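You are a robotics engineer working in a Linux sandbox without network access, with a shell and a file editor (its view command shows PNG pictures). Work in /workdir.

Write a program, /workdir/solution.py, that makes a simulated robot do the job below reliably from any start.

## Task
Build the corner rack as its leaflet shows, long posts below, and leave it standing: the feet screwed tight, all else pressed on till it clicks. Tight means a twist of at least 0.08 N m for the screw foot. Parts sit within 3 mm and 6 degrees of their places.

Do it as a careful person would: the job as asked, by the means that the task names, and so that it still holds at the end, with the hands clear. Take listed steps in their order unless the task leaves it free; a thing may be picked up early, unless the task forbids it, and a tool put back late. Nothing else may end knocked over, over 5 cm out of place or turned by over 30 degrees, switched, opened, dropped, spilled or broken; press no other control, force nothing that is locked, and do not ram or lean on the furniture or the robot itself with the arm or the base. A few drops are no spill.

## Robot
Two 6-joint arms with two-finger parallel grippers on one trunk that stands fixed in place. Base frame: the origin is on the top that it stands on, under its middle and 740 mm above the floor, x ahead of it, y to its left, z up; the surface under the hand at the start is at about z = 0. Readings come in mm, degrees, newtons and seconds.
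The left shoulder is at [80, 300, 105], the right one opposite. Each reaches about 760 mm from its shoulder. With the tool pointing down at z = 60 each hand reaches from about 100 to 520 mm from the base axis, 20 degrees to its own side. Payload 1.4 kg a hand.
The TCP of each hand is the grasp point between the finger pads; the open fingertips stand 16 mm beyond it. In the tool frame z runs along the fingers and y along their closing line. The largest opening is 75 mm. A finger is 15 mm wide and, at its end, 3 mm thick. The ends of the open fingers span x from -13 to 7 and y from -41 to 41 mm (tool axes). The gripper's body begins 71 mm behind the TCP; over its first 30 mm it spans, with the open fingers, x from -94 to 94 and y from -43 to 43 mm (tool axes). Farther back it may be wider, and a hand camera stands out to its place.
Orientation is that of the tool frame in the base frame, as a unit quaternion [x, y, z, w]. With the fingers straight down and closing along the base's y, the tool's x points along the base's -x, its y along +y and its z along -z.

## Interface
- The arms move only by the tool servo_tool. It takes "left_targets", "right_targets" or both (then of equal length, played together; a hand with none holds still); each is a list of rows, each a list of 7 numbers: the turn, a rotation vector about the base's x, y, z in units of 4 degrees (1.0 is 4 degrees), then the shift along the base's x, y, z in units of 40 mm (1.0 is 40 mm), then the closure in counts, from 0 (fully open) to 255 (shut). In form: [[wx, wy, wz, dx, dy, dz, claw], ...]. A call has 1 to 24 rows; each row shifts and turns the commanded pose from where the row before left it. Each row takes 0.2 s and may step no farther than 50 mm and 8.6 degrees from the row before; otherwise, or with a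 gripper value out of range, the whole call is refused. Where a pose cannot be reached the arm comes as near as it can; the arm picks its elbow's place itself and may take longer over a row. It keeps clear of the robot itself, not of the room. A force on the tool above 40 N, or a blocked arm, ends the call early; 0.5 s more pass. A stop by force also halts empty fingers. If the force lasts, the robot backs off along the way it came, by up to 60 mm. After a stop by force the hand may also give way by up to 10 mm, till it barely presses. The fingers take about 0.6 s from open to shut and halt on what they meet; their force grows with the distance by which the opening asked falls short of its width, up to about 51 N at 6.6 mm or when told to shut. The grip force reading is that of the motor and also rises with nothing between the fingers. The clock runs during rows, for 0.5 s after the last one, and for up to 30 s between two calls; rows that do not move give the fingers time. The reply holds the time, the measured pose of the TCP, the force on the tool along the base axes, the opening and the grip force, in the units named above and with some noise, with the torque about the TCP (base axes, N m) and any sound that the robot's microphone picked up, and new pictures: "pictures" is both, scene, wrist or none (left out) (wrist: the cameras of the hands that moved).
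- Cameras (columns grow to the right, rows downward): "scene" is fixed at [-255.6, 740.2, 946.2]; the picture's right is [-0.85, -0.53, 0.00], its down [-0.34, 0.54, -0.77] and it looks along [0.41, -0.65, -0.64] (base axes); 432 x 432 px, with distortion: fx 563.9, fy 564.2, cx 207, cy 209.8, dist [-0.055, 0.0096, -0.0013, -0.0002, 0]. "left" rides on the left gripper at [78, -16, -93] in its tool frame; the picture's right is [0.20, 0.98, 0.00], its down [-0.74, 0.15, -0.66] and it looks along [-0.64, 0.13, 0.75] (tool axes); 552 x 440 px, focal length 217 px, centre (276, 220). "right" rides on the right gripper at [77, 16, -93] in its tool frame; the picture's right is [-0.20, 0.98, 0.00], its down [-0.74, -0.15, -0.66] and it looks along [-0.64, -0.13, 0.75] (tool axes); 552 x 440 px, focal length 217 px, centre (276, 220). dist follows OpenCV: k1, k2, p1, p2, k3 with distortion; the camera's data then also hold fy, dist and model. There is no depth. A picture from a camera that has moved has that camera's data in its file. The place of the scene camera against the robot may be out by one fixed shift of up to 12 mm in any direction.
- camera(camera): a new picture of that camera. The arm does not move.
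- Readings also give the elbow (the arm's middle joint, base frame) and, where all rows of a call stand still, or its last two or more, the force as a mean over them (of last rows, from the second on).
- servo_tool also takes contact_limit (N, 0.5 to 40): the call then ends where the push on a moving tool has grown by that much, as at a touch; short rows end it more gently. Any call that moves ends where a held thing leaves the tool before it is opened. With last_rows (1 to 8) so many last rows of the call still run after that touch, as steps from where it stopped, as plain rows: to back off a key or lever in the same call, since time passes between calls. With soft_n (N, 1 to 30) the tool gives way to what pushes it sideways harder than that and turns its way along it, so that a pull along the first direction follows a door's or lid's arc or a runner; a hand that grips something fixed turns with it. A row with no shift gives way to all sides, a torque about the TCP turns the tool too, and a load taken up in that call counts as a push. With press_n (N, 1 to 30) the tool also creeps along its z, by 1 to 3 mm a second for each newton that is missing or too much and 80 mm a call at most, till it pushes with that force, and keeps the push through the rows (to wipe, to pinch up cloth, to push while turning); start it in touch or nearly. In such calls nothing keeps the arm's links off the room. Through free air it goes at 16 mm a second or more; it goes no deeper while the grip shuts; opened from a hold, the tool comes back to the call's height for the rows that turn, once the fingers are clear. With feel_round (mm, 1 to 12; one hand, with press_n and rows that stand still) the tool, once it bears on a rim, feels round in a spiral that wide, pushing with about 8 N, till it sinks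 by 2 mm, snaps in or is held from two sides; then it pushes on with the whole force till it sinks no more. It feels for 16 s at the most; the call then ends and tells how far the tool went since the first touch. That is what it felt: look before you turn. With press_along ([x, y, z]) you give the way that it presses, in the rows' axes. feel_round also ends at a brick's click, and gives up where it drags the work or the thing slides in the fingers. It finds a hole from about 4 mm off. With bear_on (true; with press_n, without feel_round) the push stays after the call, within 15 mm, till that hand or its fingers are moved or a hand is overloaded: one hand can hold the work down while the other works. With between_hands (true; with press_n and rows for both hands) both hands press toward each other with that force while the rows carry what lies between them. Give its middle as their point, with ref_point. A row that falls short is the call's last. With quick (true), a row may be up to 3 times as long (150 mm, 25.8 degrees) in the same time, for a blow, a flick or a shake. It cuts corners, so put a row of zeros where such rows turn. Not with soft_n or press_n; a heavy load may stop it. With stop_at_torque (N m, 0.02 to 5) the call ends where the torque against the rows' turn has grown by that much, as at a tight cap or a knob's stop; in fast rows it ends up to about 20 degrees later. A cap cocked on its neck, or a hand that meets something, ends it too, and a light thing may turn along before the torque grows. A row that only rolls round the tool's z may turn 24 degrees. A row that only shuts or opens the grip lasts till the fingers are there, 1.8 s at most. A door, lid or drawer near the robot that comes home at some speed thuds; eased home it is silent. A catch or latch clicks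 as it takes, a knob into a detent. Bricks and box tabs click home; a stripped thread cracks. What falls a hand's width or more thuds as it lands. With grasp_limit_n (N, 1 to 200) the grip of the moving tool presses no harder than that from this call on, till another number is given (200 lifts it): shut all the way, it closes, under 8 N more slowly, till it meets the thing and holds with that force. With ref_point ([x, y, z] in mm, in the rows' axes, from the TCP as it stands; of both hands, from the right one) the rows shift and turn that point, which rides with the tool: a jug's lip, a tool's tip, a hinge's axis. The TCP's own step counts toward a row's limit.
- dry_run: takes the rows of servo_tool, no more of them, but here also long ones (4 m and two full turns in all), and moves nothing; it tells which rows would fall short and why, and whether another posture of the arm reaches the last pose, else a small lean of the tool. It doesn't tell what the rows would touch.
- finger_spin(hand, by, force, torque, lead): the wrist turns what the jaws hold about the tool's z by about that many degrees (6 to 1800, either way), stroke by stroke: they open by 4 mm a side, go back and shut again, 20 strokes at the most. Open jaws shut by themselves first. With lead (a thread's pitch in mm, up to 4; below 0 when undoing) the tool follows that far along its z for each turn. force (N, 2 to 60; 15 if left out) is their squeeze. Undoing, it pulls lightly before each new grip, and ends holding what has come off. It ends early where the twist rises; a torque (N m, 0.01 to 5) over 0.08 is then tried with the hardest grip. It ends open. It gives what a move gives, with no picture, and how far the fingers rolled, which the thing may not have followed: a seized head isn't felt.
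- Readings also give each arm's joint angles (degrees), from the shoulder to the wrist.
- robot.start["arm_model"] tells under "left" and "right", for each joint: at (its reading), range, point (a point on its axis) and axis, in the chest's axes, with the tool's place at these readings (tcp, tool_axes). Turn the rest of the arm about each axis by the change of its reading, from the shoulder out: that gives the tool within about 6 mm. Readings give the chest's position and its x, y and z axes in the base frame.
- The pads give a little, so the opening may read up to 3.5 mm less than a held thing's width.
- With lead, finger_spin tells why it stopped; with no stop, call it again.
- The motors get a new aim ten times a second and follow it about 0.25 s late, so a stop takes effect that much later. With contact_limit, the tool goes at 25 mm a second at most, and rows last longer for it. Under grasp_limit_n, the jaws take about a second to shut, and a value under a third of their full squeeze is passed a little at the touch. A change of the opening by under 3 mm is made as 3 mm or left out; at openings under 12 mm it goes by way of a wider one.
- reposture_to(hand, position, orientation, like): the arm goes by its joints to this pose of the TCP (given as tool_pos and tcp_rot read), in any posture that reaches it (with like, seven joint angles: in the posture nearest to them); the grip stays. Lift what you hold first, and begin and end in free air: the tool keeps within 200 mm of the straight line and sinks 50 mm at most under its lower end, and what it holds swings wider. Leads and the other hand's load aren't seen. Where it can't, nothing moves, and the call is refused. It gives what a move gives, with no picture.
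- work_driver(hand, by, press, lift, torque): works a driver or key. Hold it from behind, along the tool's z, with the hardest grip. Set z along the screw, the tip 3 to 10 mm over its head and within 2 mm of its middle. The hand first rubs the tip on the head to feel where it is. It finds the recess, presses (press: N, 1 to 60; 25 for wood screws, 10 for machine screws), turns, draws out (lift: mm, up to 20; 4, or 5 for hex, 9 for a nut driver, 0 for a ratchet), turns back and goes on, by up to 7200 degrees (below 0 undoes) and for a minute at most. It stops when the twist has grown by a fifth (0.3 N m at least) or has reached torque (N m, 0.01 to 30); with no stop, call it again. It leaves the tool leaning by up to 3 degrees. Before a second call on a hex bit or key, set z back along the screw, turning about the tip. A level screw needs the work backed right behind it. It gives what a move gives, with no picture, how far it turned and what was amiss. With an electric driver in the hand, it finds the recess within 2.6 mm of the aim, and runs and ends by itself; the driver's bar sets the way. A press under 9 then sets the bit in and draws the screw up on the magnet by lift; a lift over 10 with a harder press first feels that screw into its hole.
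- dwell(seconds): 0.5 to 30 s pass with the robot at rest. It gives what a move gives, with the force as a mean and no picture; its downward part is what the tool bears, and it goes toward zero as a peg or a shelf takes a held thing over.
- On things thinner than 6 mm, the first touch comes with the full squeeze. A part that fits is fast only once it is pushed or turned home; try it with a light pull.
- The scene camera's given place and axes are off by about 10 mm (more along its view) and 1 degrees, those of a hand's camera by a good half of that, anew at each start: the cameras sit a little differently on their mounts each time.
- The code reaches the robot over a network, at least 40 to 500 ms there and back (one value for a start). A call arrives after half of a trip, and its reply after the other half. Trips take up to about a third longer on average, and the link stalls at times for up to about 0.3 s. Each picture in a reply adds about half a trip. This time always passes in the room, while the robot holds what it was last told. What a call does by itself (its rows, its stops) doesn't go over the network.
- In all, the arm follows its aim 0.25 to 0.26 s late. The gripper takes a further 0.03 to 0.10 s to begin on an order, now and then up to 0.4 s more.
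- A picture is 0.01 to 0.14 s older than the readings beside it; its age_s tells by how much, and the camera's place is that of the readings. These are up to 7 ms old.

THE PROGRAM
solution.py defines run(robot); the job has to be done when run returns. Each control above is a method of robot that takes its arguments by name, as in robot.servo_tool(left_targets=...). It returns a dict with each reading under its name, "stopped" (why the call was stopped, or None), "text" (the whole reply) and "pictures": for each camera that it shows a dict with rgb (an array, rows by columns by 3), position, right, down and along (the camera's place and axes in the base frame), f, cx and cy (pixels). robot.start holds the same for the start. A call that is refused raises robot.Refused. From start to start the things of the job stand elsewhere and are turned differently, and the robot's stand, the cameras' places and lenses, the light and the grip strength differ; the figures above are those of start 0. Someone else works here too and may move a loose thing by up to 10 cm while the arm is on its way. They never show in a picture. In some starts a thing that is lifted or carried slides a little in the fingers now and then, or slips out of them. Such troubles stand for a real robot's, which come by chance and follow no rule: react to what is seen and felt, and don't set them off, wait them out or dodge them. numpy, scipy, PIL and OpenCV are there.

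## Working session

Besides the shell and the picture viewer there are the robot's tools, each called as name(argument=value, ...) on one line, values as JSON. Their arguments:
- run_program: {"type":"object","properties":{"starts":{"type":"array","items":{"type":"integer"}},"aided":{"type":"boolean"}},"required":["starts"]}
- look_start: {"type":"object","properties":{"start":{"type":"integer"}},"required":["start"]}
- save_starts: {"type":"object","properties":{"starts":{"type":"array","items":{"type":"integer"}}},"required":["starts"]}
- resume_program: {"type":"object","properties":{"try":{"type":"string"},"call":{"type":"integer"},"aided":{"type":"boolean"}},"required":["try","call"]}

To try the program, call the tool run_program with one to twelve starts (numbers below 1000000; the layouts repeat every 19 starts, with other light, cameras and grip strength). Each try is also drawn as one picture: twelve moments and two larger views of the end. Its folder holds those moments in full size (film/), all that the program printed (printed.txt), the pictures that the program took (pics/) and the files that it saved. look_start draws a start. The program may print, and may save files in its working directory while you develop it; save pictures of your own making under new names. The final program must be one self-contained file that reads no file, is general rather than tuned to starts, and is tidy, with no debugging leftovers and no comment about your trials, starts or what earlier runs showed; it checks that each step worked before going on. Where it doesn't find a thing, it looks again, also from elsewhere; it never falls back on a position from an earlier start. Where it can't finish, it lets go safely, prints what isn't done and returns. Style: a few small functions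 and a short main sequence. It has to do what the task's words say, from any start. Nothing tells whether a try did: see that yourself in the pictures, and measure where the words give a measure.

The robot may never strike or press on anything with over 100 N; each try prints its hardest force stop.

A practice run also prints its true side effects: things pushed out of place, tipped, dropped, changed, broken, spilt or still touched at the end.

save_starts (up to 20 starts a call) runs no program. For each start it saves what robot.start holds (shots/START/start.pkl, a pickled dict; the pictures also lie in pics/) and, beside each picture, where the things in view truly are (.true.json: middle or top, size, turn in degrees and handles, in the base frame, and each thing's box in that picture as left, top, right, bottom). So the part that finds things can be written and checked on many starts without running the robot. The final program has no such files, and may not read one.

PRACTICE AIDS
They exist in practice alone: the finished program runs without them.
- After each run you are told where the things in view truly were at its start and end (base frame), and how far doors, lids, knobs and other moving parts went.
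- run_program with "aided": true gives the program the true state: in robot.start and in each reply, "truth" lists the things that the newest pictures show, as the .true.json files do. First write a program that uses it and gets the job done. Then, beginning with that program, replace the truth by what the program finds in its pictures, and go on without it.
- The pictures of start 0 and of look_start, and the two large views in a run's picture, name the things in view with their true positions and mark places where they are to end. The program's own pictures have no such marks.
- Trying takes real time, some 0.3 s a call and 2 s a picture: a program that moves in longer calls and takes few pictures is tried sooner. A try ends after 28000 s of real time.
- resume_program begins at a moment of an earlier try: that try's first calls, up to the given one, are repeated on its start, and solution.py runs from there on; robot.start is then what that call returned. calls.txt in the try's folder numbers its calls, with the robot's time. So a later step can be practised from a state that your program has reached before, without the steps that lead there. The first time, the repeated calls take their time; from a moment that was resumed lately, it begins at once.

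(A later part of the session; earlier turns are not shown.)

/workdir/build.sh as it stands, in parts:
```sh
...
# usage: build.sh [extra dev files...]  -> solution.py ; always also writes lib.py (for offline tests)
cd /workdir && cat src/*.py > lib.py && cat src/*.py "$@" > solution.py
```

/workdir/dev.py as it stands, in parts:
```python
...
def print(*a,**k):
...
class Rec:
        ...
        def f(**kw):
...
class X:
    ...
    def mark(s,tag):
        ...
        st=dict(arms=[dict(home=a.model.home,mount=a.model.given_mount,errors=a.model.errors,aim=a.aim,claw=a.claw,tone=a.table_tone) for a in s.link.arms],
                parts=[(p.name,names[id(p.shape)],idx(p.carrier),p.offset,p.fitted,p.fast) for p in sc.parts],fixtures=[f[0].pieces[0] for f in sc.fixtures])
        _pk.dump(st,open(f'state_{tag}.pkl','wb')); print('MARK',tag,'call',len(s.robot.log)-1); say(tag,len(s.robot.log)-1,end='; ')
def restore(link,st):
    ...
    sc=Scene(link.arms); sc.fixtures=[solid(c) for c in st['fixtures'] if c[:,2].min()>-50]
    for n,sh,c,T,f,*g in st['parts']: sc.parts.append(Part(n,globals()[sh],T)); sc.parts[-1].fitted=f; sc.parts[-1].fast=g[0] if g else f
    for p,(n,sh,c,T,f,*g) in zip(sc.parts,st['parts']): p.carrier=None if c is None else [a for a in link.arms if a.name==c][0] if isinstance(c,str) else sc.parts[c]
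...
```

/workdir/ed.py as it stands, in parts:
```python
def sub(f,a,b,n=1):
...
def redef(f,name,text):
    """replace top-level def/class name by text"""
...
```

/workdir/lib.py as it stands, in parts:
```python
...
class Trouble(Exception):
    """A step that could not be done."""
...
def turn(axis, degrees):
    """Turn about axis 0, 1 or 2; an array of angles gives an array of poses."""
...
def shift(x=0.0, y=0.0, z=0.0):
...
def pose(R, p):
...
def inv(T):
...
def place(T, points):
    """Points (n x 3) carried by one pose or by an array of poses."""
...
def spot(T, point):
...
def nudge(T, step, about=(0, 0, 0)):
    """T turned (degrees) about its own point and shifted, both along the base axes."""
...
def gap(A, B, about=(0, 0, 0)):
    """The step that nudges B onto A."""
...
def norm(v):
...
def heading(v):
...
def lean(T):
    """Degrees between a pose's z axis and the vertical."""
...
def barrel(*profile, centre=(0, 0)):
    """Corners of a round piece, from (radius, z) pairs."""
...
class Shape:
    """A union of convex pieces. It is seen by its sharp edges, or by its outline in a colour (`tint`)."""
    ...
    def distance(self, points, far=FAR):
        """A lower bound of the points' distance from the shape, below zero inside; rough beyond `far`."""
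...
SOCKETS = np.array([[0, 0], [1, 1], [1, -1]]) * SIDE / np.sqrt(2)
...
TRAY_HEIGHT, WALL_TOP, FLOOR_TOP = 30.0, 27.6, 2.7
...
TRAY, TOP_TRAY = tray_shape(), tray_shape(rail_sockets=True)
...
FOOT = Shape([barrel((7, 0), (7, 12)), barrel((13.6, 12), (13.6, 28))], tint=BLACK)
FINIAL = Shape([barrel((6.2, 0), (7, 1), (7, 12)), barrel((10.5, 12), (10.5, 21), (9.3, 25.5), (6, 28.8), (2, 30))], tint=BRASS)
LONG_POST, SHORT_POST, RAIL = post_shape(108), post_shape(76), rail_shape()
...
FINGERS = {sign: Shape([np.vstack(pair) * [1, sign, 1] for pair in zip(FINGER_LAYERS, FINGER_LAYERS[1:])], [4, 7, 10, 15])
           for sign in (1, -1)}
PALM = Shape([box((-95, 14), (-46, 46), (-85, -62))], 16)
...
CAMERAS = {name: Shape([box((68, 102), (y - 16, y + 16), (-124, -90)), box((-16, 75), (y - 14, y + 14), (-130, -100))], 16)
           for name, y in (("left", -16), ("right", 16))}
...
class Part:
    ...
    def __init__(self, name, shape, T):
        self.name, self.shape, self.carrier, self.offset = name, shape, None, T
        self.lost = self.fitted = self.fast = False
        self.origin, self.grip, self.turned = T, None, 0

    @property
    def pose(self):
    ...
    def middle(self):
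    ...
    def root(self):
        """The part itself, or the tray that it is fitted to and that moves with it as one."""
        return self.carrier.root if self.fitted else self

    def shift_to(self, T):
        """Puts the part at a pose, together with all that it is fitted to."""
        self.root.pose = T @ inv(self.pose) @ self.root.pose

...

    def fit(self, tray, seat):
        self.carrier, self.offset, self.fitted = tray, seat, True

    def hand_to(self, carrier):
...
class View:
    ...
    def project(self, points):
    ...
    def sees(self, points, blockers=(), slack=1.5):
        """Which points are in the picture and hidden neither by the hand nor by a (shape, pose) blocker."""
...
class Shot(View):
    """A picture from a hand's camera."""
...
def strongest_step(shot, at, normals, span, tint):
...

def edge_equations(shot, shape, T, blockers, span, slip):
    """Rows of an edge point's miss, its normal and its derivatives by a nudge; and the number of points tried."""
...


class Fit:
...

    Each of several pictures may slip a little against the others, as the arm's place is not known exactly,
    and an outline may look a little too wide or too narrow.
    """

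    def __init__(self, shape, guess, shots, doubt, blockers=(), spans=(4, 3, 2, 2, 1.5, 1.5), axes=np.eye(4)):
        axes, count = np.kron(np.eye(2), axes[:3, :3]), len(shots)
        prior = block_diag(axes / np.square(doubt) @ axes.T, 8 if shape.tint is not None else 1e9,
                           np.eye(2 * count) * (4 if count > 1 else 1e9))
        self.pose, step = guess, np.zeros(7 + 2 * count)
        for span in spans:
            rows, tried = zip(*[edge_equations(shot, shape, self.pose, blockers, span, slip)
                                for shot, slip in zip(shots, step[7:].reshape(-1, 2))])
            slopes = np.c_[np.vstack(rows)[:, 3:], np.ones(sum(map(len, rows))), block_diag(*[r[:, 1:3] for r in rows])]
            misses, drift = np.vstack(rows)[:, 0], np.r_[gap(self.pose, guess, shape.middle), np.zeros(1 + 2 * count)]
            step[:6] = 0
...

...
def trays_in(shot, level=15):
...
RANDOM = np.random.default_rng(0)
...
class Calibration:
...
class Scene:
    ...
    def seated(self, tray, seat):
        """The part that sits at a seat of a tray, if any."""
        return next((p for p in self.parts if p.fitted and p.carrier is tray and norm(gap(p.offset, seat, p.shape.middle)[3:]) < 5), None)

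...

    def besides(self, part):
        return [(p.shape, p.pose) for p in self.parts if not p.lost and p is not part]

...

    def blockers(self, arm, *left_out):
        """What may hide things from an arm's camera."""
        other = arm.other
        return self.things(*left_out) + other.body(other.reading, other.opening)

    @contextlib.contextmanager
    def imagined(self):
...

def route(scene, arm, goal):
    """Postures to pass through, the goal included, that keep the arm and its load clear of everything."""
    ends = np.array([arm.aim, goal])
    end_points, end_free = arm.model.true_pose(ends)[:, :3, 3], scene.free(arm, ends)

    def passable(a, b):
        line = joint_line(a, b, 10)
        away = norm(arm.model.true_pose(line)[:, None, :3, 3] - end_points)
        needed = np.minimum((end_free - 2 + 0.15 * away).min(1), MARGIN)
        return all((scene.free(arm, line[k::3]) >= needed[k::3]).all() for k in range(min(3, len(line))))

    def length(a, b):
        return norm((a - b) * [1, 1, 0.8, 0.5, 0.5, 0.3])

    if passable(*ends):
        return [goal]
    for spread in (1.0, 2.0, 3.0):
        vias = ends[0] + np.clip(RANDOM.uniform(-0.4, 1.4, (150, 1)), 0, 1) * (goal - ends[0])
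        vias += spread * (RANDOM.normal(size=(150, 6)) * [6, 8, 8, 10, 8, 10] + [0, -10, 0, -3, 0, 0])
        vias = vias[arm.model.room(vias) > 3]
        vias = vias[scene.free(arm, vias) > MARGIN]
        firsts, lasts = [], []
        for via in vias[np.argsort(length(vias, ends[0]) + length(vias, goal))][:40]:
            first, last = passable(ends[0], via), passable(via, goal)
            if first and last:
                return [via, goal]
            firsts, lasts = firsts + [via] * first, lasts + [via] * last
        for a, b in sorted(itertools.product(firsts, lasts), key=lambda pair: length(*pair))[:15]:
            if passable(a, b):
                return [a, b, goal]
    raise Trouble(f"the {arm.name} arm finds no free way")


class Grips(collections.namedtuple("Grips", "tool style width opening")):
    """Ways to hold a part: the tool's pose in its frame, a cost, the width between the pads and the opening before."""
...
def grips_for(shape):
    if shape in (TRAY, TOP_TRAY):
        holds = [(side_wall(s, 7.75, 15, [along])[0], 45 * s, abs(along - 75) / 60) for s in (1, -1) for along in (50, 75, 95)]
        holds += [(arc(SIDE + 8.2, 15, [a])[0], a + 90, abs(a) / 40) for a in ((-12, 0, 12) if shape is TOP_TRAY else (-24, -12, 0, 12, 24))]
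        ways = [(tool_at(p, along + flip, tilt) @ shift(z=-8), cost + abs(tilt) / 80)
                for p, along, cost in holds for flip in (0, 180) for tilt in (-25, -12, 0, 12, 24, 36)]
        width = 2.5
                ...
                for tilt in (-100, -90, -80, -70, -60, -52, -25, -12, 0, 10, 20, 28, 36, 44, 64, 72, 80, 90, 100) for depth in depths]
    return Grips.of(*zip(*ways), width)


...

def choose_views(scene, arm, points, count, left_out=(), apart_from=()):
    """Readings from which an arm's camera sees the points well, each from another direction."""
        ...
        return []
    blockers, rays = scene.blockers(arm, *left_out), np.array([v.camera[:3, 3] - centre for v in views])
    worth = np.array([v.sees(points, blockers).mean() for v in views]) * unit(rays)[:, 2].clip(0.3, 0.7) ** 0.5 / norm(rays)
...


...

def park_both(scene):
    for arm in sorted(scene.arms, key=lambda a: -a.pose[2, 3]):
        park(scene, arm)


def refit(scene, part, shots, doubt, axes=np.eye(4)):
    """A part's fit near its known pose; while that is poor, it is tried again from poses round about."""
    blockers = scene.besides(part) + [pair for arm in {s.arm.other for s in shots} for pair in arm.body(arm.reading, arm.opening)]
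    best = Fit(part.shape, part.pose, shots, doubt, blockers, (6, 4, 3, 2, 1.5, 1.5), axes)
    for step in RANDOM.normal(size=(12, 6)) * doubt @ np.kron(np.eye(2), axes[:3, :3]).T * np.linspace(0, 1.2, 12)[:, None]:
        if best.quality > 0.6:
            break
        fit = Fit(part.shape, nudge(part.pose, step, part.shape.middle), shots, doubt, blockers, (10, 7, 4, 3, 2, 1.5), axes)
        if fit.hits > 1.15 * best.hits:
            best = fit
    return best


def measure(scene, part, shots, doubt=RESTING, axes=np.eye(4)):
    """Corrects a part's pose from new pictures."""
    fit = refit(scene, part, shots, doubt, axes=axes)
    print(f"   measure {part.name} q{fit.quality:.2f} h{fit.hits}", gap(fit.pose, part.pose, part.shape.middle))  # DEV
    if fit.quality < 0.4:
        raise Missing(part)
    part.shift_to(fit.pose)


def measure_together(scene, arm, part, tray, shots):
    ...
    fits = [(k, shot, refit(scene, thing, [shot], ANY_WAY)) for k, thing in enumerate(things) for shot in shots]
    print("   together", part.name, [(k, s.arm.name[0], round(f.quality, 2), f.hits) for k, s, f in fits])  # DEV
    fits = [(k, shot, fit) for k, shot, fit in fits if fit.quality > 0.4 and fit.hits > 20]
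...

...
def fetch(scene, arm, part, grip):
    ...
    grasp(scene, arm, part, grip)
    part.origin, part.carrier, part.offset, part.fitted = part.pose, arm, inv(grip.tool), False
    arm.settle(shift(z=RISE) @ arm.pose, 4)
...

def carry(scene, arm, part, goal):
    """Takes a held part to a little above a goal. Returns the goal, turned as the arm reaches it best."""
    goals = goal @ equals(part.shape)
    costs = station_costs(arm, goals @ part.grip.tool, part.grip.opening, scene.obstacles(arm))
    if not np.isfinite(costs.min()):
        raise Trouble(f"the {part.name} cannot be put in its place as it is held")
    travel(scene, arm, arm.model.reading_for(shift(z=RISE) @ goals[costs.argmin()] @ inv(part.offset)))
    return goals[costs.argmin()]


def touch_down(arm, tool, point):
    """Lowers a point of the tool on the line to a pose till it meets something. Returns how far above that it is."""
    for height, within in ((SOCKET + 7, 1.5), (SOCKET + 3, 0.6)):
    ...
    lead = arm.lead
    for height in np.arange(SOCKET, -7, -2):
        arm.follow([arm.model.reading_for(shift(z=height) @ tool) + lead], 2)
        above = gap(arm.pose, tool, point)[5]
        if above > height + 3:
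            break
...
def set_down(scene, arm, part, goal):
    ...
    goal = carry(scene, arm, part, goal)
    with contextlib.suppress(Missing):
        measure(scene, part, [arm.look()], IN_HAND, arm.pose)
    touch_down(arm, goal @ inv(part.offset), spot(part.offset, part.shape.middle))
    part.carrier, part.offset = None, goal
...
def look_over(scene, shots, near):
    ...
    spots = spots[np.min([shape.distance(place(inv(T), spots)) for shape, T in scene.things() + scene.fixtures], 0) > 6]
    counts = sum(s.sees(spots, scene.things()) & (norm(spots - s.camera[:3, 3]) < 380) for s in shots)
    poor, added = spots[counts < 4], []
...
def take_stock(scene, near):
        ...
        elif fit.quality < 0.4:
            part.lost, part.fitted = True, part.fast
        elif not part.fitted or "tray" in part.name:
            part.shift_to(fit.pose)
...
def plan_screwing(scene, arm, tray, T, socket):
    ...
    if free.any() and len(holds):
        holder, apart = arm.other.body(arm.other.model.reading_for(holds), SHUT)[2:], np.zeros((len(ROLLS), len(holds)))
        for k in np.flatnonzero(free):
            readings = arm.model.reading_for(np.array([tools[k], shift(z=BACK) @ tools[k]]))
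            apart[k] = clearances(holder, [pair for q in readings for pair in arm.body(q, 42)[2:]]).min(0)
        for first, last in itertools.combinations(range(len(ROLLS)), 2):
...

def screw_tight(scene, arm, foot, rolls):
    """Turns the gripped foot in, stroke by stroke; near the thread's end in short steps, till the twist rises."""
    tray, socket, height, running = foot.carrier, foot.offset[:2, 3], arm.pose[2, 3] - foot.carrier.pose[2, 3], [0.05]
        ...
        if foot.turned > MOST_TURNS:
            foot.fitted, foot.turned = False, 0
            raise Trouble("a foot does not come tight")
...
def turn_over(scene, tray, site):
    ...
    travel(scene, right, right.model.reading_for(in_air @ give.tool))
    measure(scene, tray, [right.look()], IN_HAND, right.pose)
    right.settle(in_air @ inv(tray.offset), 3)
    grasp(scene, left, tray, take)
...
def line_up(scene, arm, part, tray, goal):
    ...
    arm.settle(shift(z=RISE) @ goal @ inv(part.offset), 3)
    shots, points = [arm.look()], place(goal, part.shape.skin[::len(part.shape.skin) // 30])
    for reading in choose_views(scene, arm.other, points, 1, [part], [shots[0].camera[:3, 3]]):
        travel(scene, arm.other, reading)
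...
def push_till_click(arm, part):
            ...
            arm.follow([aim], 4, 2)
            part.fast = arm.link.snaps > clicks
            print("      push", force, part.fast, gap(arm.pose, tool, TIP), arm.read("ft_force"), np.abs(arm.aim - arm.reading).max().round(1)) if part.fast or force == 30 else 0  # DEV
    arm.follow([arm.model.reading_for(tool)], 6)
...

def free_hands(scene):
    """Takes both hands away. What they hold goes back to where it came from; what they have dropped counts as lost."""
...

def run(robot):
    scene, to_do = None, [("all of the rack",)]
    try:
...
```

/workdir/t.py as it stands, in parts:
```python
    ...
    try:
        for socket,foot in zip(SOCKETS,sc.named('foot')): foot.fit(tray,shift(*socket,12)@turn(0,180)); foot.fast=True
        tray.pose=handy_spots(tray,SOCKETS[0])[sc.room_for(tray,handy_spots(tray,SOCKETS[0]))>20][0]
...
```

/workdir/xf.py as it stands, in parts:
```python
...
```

View /workdir/m.png

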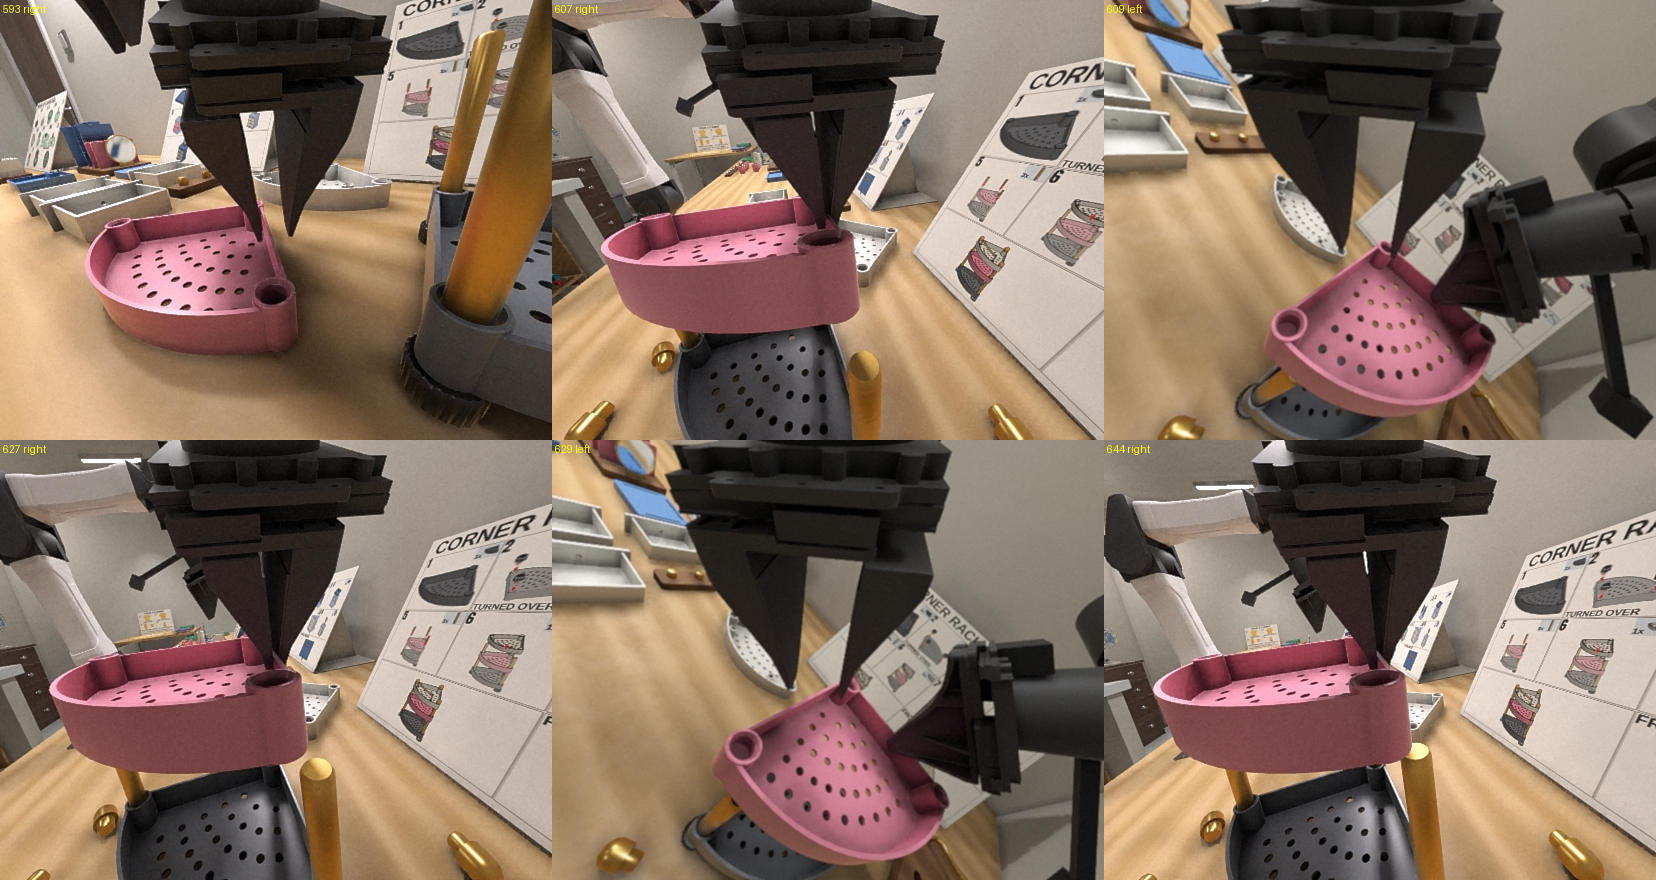

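```bash
cd /workdir; python3 seq.py 30 10 591 628; cat > t4.py <<'E'
from off import *
sc,(Lf,R),L=from_state(30,10,'6')
names=['upper','fore','wrist','side','motor','cam','palm','f+','f-']
pink=sc.the('pink tray'); parts=[p for p in sc.parts if p is not pink]
for k in range(591,607):
  if 'left_tool_pos' not in L[k]: continue
  R.link.state=L[k]
  obs=[(p.shape,p.pose) for p in parts]
  C=np.array([clearances([a],obs)[:,0] for a in R.body(R.reading[None],R.opening)])
  print(k,R.reading,[(names[i],parts[j].name,round(float(C[i,j]),1)) for i,j in zip(*np.nonzero(C<24))])
print(sc.the('grey tray').middle)
E
python3 t4.py
```

```text
591 r 3 [0. 0. 0.] 199 pos [ 313.1 -298.7  194.9] F [ 1.5 -0.1  1. ] w 16.6 | oF [0.6 0.2 0.1] [311.6 300.1 203.5]
592 r 20 [ -45.3  397.4 -142.5] 199 pos [266.6  97.1  54.2] F [-0.9 -0.1  0.9] w 16.6 | oF [ 1.3  0.4 -0.2] [311.5 300.6 203.6]
593 camera right
594 r 5 [  4.6   5.  -15.2] 199 pos [270.  103.1  37.1] F [-1.2 -2.2 -1.6] w 16.6 | oF [ 0.2  0.2 -0.7] [311.6 300.6 203.7]
595 r 2 [ 1.1 -0.9  2. ] 199 pos [270.4 103.2  38.4] F [-2.3 -1.8 -1.4] w 16.6 | oF [ 0.8 -0.5 -0.8] [311.6 300.6 203.7]
596 r 5 [  6.1   4.2 -15.8] 199 pos [277.4 105.4  23.2] F [-0.7 -0.5  0.8] w 16.6 | oF [ 0.8 -0.2  0.6] [311.6 300.6 203.7]
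597 r 2 [-1.1  1.9 -0.5] 199 pos [277.5 108.3  23.1] F [0.9 0.9 1.4] w 16.6 | oF [ 1.   0.4 -0.7] [311.6 300.6 203.7]
598 r 2 [-1.2 -1.  -0.4] 199 pos [277.1 108.   22.4] F [ 0.  -0.6 -0.5] w 16.6 | oF [0.3 0.5 0.6] [311.6 300.6 203.8]
599 r 2 [-0.8 -0.7  0.3] 199 pos [275.7 106.8  22.6] F [-1.6 -2.4 -0.8] w 16.6 | oF [ 0.9 -0.5 -0.3] [311.6 300.6 203.8]
600 r 6 [0. 0. 0.] 255 pos [275.8 106.8  22.6] F [ 0.1 -0.8  0.1] w 2.1 | oF [-0.1 -0.2 -0.2] [311.6 300.6 203.8]
601 r 5 [-0.  -0.6 28.1] 255 pos [274.8 102.7  42.3] F [ 1.2  2.4 -0.6] w 2.1 | oF [ 1.1  0.3 -0.1] [311.6 300.6 203.8]
602 r 5 [0.8 3.2 7.7] 255 pos [275.8 106.7  51.1] F [-0.1 -1.5 -2. ] w 2.1 | oF [ 0.7 -0.4  0.3] [311.6 300.6 203.9]
603 r 15 [ 106.5 -176.8  113.7] 255 pos [381.6 -62.8 176.4] F [-2.2 -0.3 -1.2] w 1.9 | oF [ 0.1  0.9 -0.8] [311.6 300.6 203.9]
604 r 3 [ 0.1 -6.2 -2.1] 255 pos [382.9 -64.  177.1] F [5.6 4.3 4.5] w 1.9 | oF [-0.5 -0.2  0.4] [311.6 300.7 204. ]
605 r 3 [-1.  -5.  -0.6] 255 pos [382.8 -65.3 177.3] F [2.2 2.8 4. ] w 1.9 | oF [ 1.4 -0.1  0.2] [311.6 300.6 204. ]
606 r 3 [-0.6 -3.4 -1.1] 255 pos [382.8 -66.7 177.2] F [-0.1  1.8  3.1] w 1.9 | oF [ 0.4  0.4 -0.1] [311.7 300.7 204. ]
607 camera right
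608 l 13 [ -51.7 -292.5   54.6] 160 pos [261.1  10.6 258.2] F [ 0.1  0.5 -1.9] w 27.6 | oF [0.2 0.9 2.8] [383.1 -67.2 177.3]
609 camera left
610 l 13 [ 51.7 292.5 -54.6] 160 pos [312.  300.5 207.9] F [ 1.3 -1.   1.6] w 27.6 | oF [-0.2  1.5  3.4] [383.6 -68.2 177.7]
611 r 8 [ -5.5 -14.7  -9.4] 255 pos [380.6 -87.5 166.1] F [1.8 0.7 3.2] w 1.9 | oF [ 0.4 -1.1  1.7] [312.  300.5 207.8]
612 r 3 [-1.7  3.   2.6] 255 pos [380.  -87.6 166.1] F [0.4 0.5 1.3] w 1.9 | oF [ 0.5 -1.6  0.5] [312.  300.6 207.8]
613 r 3 [-1.2  3.   2.7] 255 pos [378.7 -86.9 166. ] F [1.4 0.  2.2] w 1.9 | oF [ 1.8 -1.3  1.7] [311.9 300.6 207.8]
614 r 3 [0.1 2.3 2.8] 255 pos [376.1 -86.4 165.9] F [-2.7 -0.9 -2.8] w 1.9 | oF [ 1.6 -0.7  0.1] [311.9 300.6 207.8]
615 r 3 [2.1 1.5 2. ] 255 pos [375.5 -87.9 166.4] F [-1.8 -1.  -1.7] w 1.9 | oF [ 0.9 -0.2  1.4] [311.9 300.7 207.7]
616 r 3 [2.1 2.7 0.4] 255 pos [376.5 -86.1 166.5] F [-1.8 -0.4 -1.6] w 1.9 | oF [ 0.9 -0.7  0.5] [311.9 300.7 207.7]
617 r 3 [1.9 1.3 1.8] 255 pos [378.6 -84.2 167.6] F [-0.5 -1.  -1.4] w 1.9 | oF [ 0.8 -0.4  0.6] [311.8 300.7 207.7]
618 r 2 [-0.4 -0.7 -3.8] 255 pos [379.6 -84.2 165.3] F [1.2 2.  1.9] w 1.9 | oF [ 1.  -0.9  0.4] [311.8 300.7 207.7]
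619 r 2 [-0.8 -0.4 -0.4] 255 pos [379.6 -85.1 165.4] F [1.5 0.8 0.5] w 1.9 | oF [ 0.1 -0.9  0.3] [311.8 300.7 207.7]
620 r 2 [-0.8  0.5 -0.5] 255 pos [379.4 -84.4 165.6] F [ 1.5 -0.2  1.1] w 1.9 | oF [ 1.9 -1.1  0.6] [311.8 300.8 207.7]
621 r 2 [-0.7 -0.2 -0.7] 255 pos [379.  -84.2 165.4] F [ 0.9  0.6 -0.3] w 1.9 | oF [ 1.4 -0.6  1. ] [311.8 300.8 207.6]
622 r 3 [-0.2 -0.4 -3.5] 255 pos [378.9 -84.  165.5] F [2.4 0.6 3.2] w 1.9 | oF [ 1.5 -0.3  1. ] [311.7 300.8 207.6]
623 r 5 [-0.2 -0.7 10.4] 255 pos [375.3 -85.9 171.6] F [-2.3 -1.5 -2.8] w 1.9 | oF [ 1.2 -1.4  0.9] [311.7 300.8 207.6]
624 r 3 [3.2 1.1 3.7] 255 pos [378.2 -85.2 172.6] F [-1.  -0.4 -1.4] w 1.9 | oF [ 0.9  0.2 -0.2] [311.7 300.8 207.6]
625 r 3 [-0.3  0.1  1.7] 255 pos [378.4 -84.7 172.8] F [ 0.2 -0.3 -0.2] w 1.9 | oF [ 0.8 -0.8  0.4] [311.7 300.9 207.6]
626 r 3 [-0.7 -0.5  1.3] 255 pos [378.6 -85.2 173.1] F [-0.6 -0.6 -2.6] w 1.9 | oF [ 0.1 -0.8  0.5] [311.7 300.9 207.6]
627 camera right
628 l 13 [ -50.8 -309.4   47. ] 160 pos [262.3  -5.9 249.6] F [-0.1  2.3 -1.1] w 27.6 | oF [-0.6 -0.2 -1. ] [378.6 -85.2 173.3]
591 [  1.2 -10.8  98.1  72.7   0.3  -4.4] []
592 [64.2 28.1 86.1 42.6  8.1 13.8] [('palm', 'long post', 17.0), ('f-', 'grey tray', 23.0)]
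594 [63.9 31.7 84.2 42.4  7.7 14.4] [('f-', 'grey tray', 20.8)]
595 [63.9 31.7 84.1 42.5  7.8 14.6] [('f-', 'grey tray', 20.6)]
596 [63.1 33.8 84.3 40.4  7.3 14.3] [('palm', 'grey tray', 21.8), ('f-', 'grey tray', 19.8)]
597 [63.3 33.8 84.4 39.6  7.4 14.1] [('palm', 'grey tray', 21.3), ('f-', 'grey tray', 21.2)]
598 [63.3 33.7 84.7 39.4  7.2 14.1] [('palm', 'grey tray', 20.5), ('f-', 'grey tray', 20.5)]
599 [63.3 33.8 84.3 40.2  7.2 14.2] [('palm', 'grey tray', 21.2), ('f-', 'grey tray', 20.4)]
600 [63.3 33.8 84.3 40.2  7.2 14.2] [('palm', 'grey tray', 21.2), ('f-', 'grey tray', 21.9)]
601 [63.2 33.1 80.7 45.8  7.2 14.1] [('f-', 'grey tray', 21.6)]
602 [63.4 32.8 79.3 46.6  7.4 14.1] [('f-', 'grey tray', 22.3)]
603 [ 32.5  21.5  67.1  77.2 -22.2 -60.4] []
604 [ 32.3  22.8  65.   79.  -22.  -60.6] []
605 [ 32.4  22.9  64.7  79.4 -21.5 -60.4] []
606 [ 32.3  22.9  64.6  79.6 -21.3 -60.1] []
[324.5 -37.3  31.5]
```

```bash
cd /workdir; cat > e1.py <<'E'
from ed import *
# --- compound fits
redef('c','edge_equations','''
def edge_equations(shot, members, blockers, span, slip):
    """Rows of an edge point's miss, its normal and its derivatives by a nudge and a swelling; and the number of points tried."""
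    rows, tried, centre = [], 0, spot(members[0][1], members[0][0].middle)
    for k, (shape, T) in enumerate(members):
        points, normals = (sharp_edges if shape.tint is None else outline)(shot, shape, T, [*blockers, *members[:k], *members[k + 1:]])
        points, tried = place(T, points), tried + len(points)
        at = shot.project(points)
        target, found = strongest_step(shot, at + slip, normals, span, shape.tint)
        slopes = np.stack([((shot.project(points + 0.01 * e) - at) * normals).sum(1) / 0.01 for e in np.eye(3)], 1)
        turns, swells = np.radians(np.cross(points - centre, slopes)), np.full(len(at), shape.tint is not None)
        rows.append(np.c_[((target - at) * normals).sum(1), normals, turns, slopes, swells][found])
    return np.vstack(rows), tried
''')
sub('c','''    and an outline may look a little too wide or too narrow.
''','''    and an outline may look a little too wide or too narrow. `attached` are shapes that move with it, with their offsets.
''')
sub('c','axes=np.eye(4)):\n        axes, count','axes=np.eye(4), attached=()):\n        axes, count')
sub('c','''axes.T, 8 if shape.tint is not None else 1e9,
                           np.eye''','axes.T, 8, np.eye')
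sub('c','''            rows, tried = zip(*[edge_equations(shot, shape, self.pose, blockers, span, slip)
                                for shot, slip in zip(shots, step[7:].reshape(-1, 2))])
            slopes = np.c_[np.vstack(rows)[:, 3:], np.ones(sum(map(len, rows))), block_diag(*[r[:, 1:3] for r in rows])]
''','''            members = [(shape, self.pose), *[(other, self.pose @ offset) for other, offset in attached]]
            rows, tried = zip(*[edge_equations(shot, members, blockers, span, slip) for shot, slip in zip(shots, step[7:].reshape(-1, 2))])
            slopes = np.c_[np.vstack(rows)[:, 3:], block_diag(*[r[:, 1:3] for r in rows])]
''')
# --- parts keep their seat
sub('b','''        self.lost = self.fitted = self.fast = False
        self.origin, self.grip, self.turned = T, None, 0
''','''        self.lost = self.fast = False
        self.origin, self.seat, self.grip, self.turned = T, None, None, 0

    @property
    def fitted(self):
        return self.seat is not None
''')
sub('b','''"""The part itself, or the tray that it is fitted to and that moves with it as one."""
        return self.carrier.root if self.fitted else self''','''"""The part itself, or the lowest tray that it is fast with."""
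        return self.carrier.root if self.fast else self''')
sub('b','all that it is fitted to.','all that it is fast with.')
sub('b','''    def fit(self, tray, seat):
        self.carrier, self.offset, self.fitted = tray, seat, True
''','''    def fit(self, tray, seat, fast=False):
        self.carrier, self.offset, self.seat, self.fast = tray, seat, seat, fast
''')
sub('g','norm(gap(p.offset, seat, p.shape.middle)[3:]) < 5','norm(gap(p.seat, seat, p.shape.middle)[3:]) < 1')
sub('h_sk','part.origin, part.carrier, part.offset, part.fitted = part.pose, arm, inv(grip.tool), False','part.origin, part.carrier, part.offset, part.seat = part.pose, arm, inv(grip.tool), None')
sub('h_st','part.lost, part.fitted = True, part.fast','part.lost, part.seat = True, part.seat if part.fast else None')
sub('h_st','''elif not part.fitted or "tray" in part.name:''','else:')
sub('i','foot.fitted, foot.turned = False, 0','foot.seat, foot.turned = None, 0')
sub('h_st','counts = sum(s.sees(spots, scene.things()) & (norm(spots - s.camera[:3, 3]) < 380) for s in shots)',
 'counts = sum((s.sees(spots, scene.things()) & (norm(spots - s.camera[:3, 3]) < 380) for s in shots), np.zeros(len(spots)))')
redef('h_sk','refit','''
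def refit(scene, part, shots, doubt, axes=np.eye(4)):
    """The fit of a part, and of all that is fast with it, near its known pose; while that is poor, it is tried again from other poses."""
    group = [p for p in scene.parts if p is part or p.root is part.root and p.shape is not FOOT]
    attached = [(p.shape, inv(part.pose) @ p.pose) for p in group if p is not part]
    blockers = scene.besides(*group) + [pair for arm in {s.arm.other for s in shots} for pair in arm.body(arm.reading, arm.opening)]

    def guesses():
        by_holes = trays_in(shots[0], part.middle[2]).get(part.name.split()[0]) if "tray" in part.name else None
        yield from [by_holes.pose] if by_holes else []
        for step in RANDOM.normal(size=(12, 6)) * doubt @ np.kron(np.eye(2), axes[:3, :3]).T * np.linspace(0, 1.5, 12)[:, None]:
            yield nudge(part.pose, step, part.shape.middle)

    best = Fit(part.shape, part.pose, shots, doubt, blockers, (6, 4, 3, 2, 1.5, 1.5), axes, attached)
    for guess in guesses() if best.quality < 0.6 else []:
        fit = Fit(part.shape, guess, shots, doubt, blockers, (10, 7, 4, 3, 2, 1.5), axes, attached)
        best = fit if fit.hits > 1.15 * best.hits else best
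        if best.quality > 0.6:
            break
    best.err = truth_err(part, best.pose)  # DEV
    return best
''')
sub('g','''    def besides(self, part):
        return [(p.shape, p.pose) for p in self.parts if not p.lost and p is not part]''','''    def besides(self, *parts):
        return [(p.shape, p.pose) for p in self.parts if not p.lost and p not in parts]''')
sub('h_sk','''h{fit.hits}", gap(fit.pose, part.pose, part.shape.middle))  # DEV''','''h{fit.hits}", gap(fit.pose, part.pose, part.shape.middle), "err", fit.err)  # DEV''')
sub('h_sk','''round(f.quality, 2), f.hits) for''','''round(f.quality, 2), f.hits, f.err) for''')
# --- routes
redef('g','route','''
def route(scene, arm, goal):
    """Postures to pass through, the goal included, that keep the arm and its load clear of everything."""
    ends = np.array([arm.aim, goal])
    end_points, end_free = arm.model.true_pose(ends)[:, :3, 3], scene.free(arm, ends)

    def clear(readings, margin):
        away = norm(arm.model.true_pose(readings)[:, None, :3, 3] - end_points)
        return scene.free(arm, readings) >= np.minimum((end_free - 2 + margin * away / 100).min(1), margin)

    def passable(a, b, margin):
        line = joint_line(a, b, 10)
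        return all(clear(line[k::3], margin).all() for k in range(min(3, len(line))))

    def length(a, b):
        return norm((a - b) * [1, 1, 0.8, 0.5, 0.5, 0.3])

    if passable(*ends, MARGIN):
        return [goal]
    trees = [[[end]] for end in ends]
    for margin, spread in itertools.product((MARGIN, MARGIN * 0.6, MARGIN * 0.3), (1, 2, 0.4, 3)):
        vias = ends[0] + np.clip(RANDOM.uniform(-0.4, 1.4, (150, 1)), 0, 1) * (goal - ends[0])
        vias += spread * (RANDOM.normal(size=(150, 6)) * [6, 8, 8, 10, 8, 10] + [0, -10, 0, -3, 0, 0])
        vias = vias[arm.model.room(vias) > 3]
        vias = vias[clear(vias, margin)]
        for via in vias[np.argsort(length(vias, ends[0]) + length(vias, goal))][:30]:
            nearby = [tree[:1] + sorted(tree[1:], key=lambda path: length(path[-1], via))[:1] for tree in trees]
            joined = [next((path for path in paths if passable(path[-1], via, margin)), None) for paths in nearby]
            if all(joined):
                return [*joined[0][1:], via, *joined[1][::-1]]
            for tree, path in zip(trees, joined):
                tree += [path + [via]] if path else []
    raise Trouble(f"the {arm.name} arm finds no free way")
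''')
sub('h_sk','''    for height in np.arange(SOCKET, -7, -2):''','''    for height in np.arange(SOCKET, -8, -3):''')
sub('h_sk','''if above > height + 3:''','''if above > height + 6:''')
sub('i','''holder, apart = arm.other.body(arm.other.model.reading_for(holds), SHUT)[2:], np''','''holder, apart = arm.other.body(arm.other.model.reading_for(holds), SHUT), np''')
sub('i','for pair in arm.body(q, 42)[2:]])','for pair in arm.body(q, 42)])')
sub('i','''    screw_tight(scene, arm, foot, rolls)
    foot.fast = True''','''    screw_tight(scene, arm, foot, rolls)
    foot.fit(tray, foot.seat, fast=True)''')
sub('k','''            part.fast = arm.link.snaps > clicks
''','''            if arm.link.snaps > clicks:
                part.fit(part.carrier, part.seat, fast=True)
''')
sub('dev.py',"parts=[(p.name,names[id(p.shape)],idx(p.carrier),p.offset,p.fitted,p.fast)","parts=[(p.name,names[id(p.shape)],idx(p.carrier),p.offset,p.fitted,p.fast)")
sub('dev.py',"sc.parts[-1].fitted=f;","sc.parts[-1].seat=T if f else None;")
sub('dev.py',"def run(robot):\n    robot=Rec(robot);","""_rb=[]
def truth_err(part,T):
    ts=[t for r in (_rb[0].log[-6:] if _rb else []) for t in r.get('truth') or [] if all(w in t['name'] for w in part.name.split())]
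    if not ts: return None
    c=spot(T,(5.5,0,25) if part.shape is RAIL else part.shape.middle); t=min(ts,key=lambda t:norm(c-t['centre']))
    return ','.join('%.0f'%v for v in c-t['centre'])
def run(robot):
    robot=Rec(robot); _rb.append(robot);""")
sub('t.py',"foot.fit(tray,shift(*socket,12)@turn(0,180)); foot.fast=True","foot.fit(tray,shift(*socket,12)@turn(0,180),True)")
E
python3 e1.py; sed -i 's/^cd \/workdir && cat src\/\*.py > lib.py/cd \/workdir \&\& (cat src\/*.py; echo "truth_err=lambda *a:None") > lib.py/' build.sh; cat build.sh; ./build.sh; cat > t4.py <<'E'
from off import *
sc,(Lf,R),L=from_state(30,10,'6')
pink=sc.the('pink tray'); grey=sc.the('grey tray')
def at(k):
    j=k
    while 'left_tool_pos' not in L[j]: j-=1
    R.link.state=L[j]; a=Lf if L[k]['kw']['camera']=='left' else R
    return Shot(a,L[k]['pictures'][a.name]['rgb'])
for ks,c in (((607,609),(324,-34,162,-44)),((627,629),(323,-49,163,-48))):
  pink.pose=shift(*c[:3])@turn(2,c[3]-90)@shift(*-TRAY.middle)
  for k in ks:
    s=at(k); t=time.time(); f=refit(sc,grey,[s],ANY_WAY); print(k,round(f.quality,2),f.hits,spot(f.pose,TRAY.middle),heading(f.pose[:3,0])+90,lean(f.pose),round(time.time()-t,1))
    if f.quality>0.6: grey.shift_to(f.pose)
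E
python3 t4.py
```

```text
#!/bin/sh
# usage: build.sh [extra dev files...]  -> solution.py ; always also writes lib.py (for offline tests)
cd /workdir && (cat src/*.py; echo "truth_err=lambda *a:None") > lib.py && cat src/*.py "$@" > solution.py
607 0.89 313 [326.8 -55.2  29.3] -39.646340114638036 0.7066702902316198 0.6
609 0.56 92 [325.6 -53.7  30.3] -39.67808973154743 0.7302363080868405 1.9
627 0.83 357 [325.7 -61.7  30.6] -41.93400694178143 0.6600813495771205 0.1
629 0.64 106 [326.2 -63.1  29. ] -41.778975812238855 0.8466740977150945 0.1
```

```bash
cd /workdir; cat > t4.py <<'E'
from off import *
bosses=Shape([barrel((10.4, 0), (10.4, TRAY_HEIGHT), centre=c) for c in SOCKETS])
for n,sh in dict(tray=TRAY,top=TOP_TRAY,rail=RAIL,fin=FINIAL,foot=FOOT,lp=LONG_POST,sp=SHORT_POST).items():
    g=grips_for(sh)
    def cl(op,obs): return clearances([(FINGERS[s],g.tool@shift(y=s*op/2)) for s in (1,-1)]+[(PALM,g.tool),(CAMERAS['left'],g.tool),(CAMERAS['right'],g.tool)],[(obs,np.eye(4))])[0]
    c=cl(g.opening,sh); print(n,len(c),np.percentile(c,[0,10,50]),(c<1).sum())
    if 'tray' in n or 'top' in n:
        c2=cl(g.width,bosses); print('  bosses',(c2<1).sum()); 
        if n=='tray': print(np.minimum(c,c2).reshape(-1,12))
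E
python3 t4.py
```

```text
tray 132 [-12.1  -8.4   1.5] 50
  bosses 34
[[ -6.8   1.8   3.3   2.2   1.6   1.5  -9.8  -2.5   2.9   2.2   1.6   1.5]
 [-12.1  -0.2   3.3   2.2   1.6   1.5  -8.1   1.8   3.3   2.2   1.6   1.5]
 [-10.7  -9.7  -4.4  -2.2   1.4   1.5  -9.3   1.8   3.3   2.2   1.6   0.5]
 [ -6.8   1.8   3.3   2.2   1.6   1.5  -9.8  -2.5   2.9   2.2   1.6   1.5]
 [-12.1  -0.2   3.3   2.2   1.6   1.5  -8.1   1.8   3.3   2.2   1.6   1.5]
 [-10.7  -9.7  -4.4  -2.2   1.4   1.5  -9.3   1.8   3.3   2.2   1.6   0.5]
 [ -6.4  -1.9   0.7   2.2   1.6   1.5  -9.3  -5.3   0.1   2.2   1.6   1.5]
 [ -6.4  -1.8   1.2   2.2   1.6   1.5  -8.4  -0.9   0.8   2.2   1.6   1.5]
 [ -7.6  -1.4   1.4   2.2   1.6   1.5  -7.6  -1.4   1.4   2.2   1.6   1.5]
 [ -8.4  -0.9   0.8   2.2   1.6   1.5  -3.2  -1.8   1.2   2.2   1.6   1.5]
 [ -9.3  -5.3   0.1   2.2   1.6   1.5  -3.5  -1.9   0.7   2.2   1.6   1.5]]
top 108 [-12.1  -8.4   1.5] 38
  bosses 28
rail 450 [-4.7  4.4  6.6] 12
fin 19 [7.1 7.1 7.1] 0
foot 19 [5.6 5.7 6.8] 0
lp 38 [5.5 5.5 5.7] 0
sp 38 [5.5 5.5 5.7] 0
```

```bash
cd /workdir; cat > e2.py <<'E'
from ed import *
sub('g','abs(along - 75) / 60) for s in (1, -1) for along in (50, 75, 95)]','abs(along - 52) / 25) for s in (1, -1) for along in (38, 52, 68, 88)]')
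sub('g','a + 90, abs(a) / 40)','a + 90, 0.3 + abs(a) / 12)')
sub('g','for tilt in (-25, -12, 0, 12, 24, 36)]','for tilt in (-12, 0, 12, 24, 34, 44)]')
sub('g','''    return Grips.of(*zip(*ways), width)
''','''    grips = Grips.of(*zip(*ways), width)
    fingers = [(FINGERS[s], grips.tool @ shift(y=s * grips.opening / 2)) for s in (1, -1)]
    return grips.only(clearances(fingers, [(shape, np.eye(4))])[0] > 1)
''')
redef('h_sk','fetch','''
def check_hold(scene, arm, part):
    """Makes sure that a part is still between the fingers, and sees how it sits there."""
    if arm.opening < 0.4 * part.grip.width:
        raise Missing(part, "has slipped out")
    with contextlib.suppress(Missing):
        measure(scene, part, [arm.look()], IN_HAND, arm.pose)


def fetch(scene, arm, part, grip):
    """Picks a part up."""
    grasp(scene, arm, part, grip)
    part.origin, part.carrier, part.offset, part.seat = part.pose, arm, inv(grip.tool), None
    arm.settle(shift(z=RISE) @ arm.pose, 4)
    check_hold(scene, arm, part)
''')
redef('h_sk','carry','''
def carry(scene, arm, part, goal):
    """Takes a held part to some way above a goal. Returns the goal, turned as the arm reaches it best."""
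    goals = goal @ equals(part.shape)
    costs = station_costs(arm, goals @ inv(part.offset), part.grip.width, scene.obstacles(arm))
    if not np.isfinite(costs.min()):
        raise Trouble(f"the {part.name} cannot be put in its place as it is held")
    hovers = arm.model.reading_for(shift(z=RISE + np.linspace(0, part.shape.reach / 4, 6)) @ goals[costs.argmin()] @ inv(part.offset))
    travel(scene, arm, hovers[arm.model.room(hovers) > 2.5][-1])
    check_hold(scene, arm, part)
    return goals[costs.argmin()]
''')
sub('h_sk','''    with contextlib.suppress(Missing):
        measure(scene, part, [arm.look()], IN_HAND, arm.pose)
    touch_down(arm, goal''','''    touch_down(arm, goal''')
sub('j','''    measure(scene, tray, [right.look()], IN_HAND, right.pose)
''','''    check_hold(scene, right, tray)
''')
sub('k','''    shots, points = [arm.look()], place(goal, part.shape.skin[::len(part.shape.skin) // 30])
    for reading in choose_views(scene, arm.other, points, 1, [part], [shots[0].camera[:3, 3]]):''','''    shots, under = [arm.look()], np.vstack([place(p.pose, p.shape.skin) for p in scene.parts if p.root is tray.root])
    under = under[np.argsort(part.shape.distance(place(inv(goal), under), 99))[:600]]
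    points = np.vstack([RANDOM.choice(place(part.pose, part.shape.skin), 30), RANDOM.choice(under, 30)])
    for reading in choose_views(scene, arm.other, points, 1, [shots[0].camera[:3, 3]]):''')
sub('g','def choose_views(scene, arm, points, count, left_out=(), apart_from=()):','def choose_views(scene, arm, points, count, apart_from=()):')
sub('g','scene.blockers(arm, *left_out), np','scene.things() + arm.other.body(arm.other.reading, arm.other.opening), np')
sub('g','''    def blockers(self, arm, *left_out):
        """What may hide things from an arm's camera."""
        other = arm.other
        return self.things(*left_out) + other.body(other.reading, other.opening)

''','')
redef('l','free_hands','''
def free_hand(scene, arm):
    """What a hand holds goes back to where it came from; what it has dropped counts as lost."""
    part = next((part for part in scene.parts if part.carrier is arm), None)
    if part and arm.opening > 0.4 * part.grip.width:
        set_down(scene, arm, part, part.origin)
    elif part:
        part.hand_to(None)
        part.pose, part.lost = shift(z=10 - part.middle[2]) @ part.pose, True
        arm.open_to(part.grip.opening)
    elif arm.claw == 255:
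        release(arm, arm.opening + SPARE)
    elif scene.free(arm, arm.reading[None])[0] < 3:
        with contextlib.suppress(Stopped):
            release(arm, arm.opening)


def free_hands(scene):
    """Empties both hands and takes them away."""
    for arm in sorted(scene.arms, key=lambda a: (any(part.carrier is a for part in scene.parts), a is scene.arms[0])):
        free_hand(scene, arm)
    park_both(scene)
''')
redef('h_sk','park_both','''
def park_both(scene):
    first, second = sorted(scene.arms, key=lambda a: -a.pose[2, 3])
    with contextlib.suppress(Trouble):
        park(scene, first)
    park(scene, second)
    park(scene, first)
''')
E
python3 e2.py; grep -n "blockers(" src/*.py; ./build.sh dev.py stocks.py xf.py; python3 -c "import solution"; (python3 t.py 10 > /tmp/a.txt; tail -n 3 /tmp/a.txt)
```

```text
== finial left [143.2 108.8  10.5] 5.0 tilt 90
== guard rail right [ 465.7 -316.3   24.7] 1.2 tilt 45
   OK 24 61 s
```

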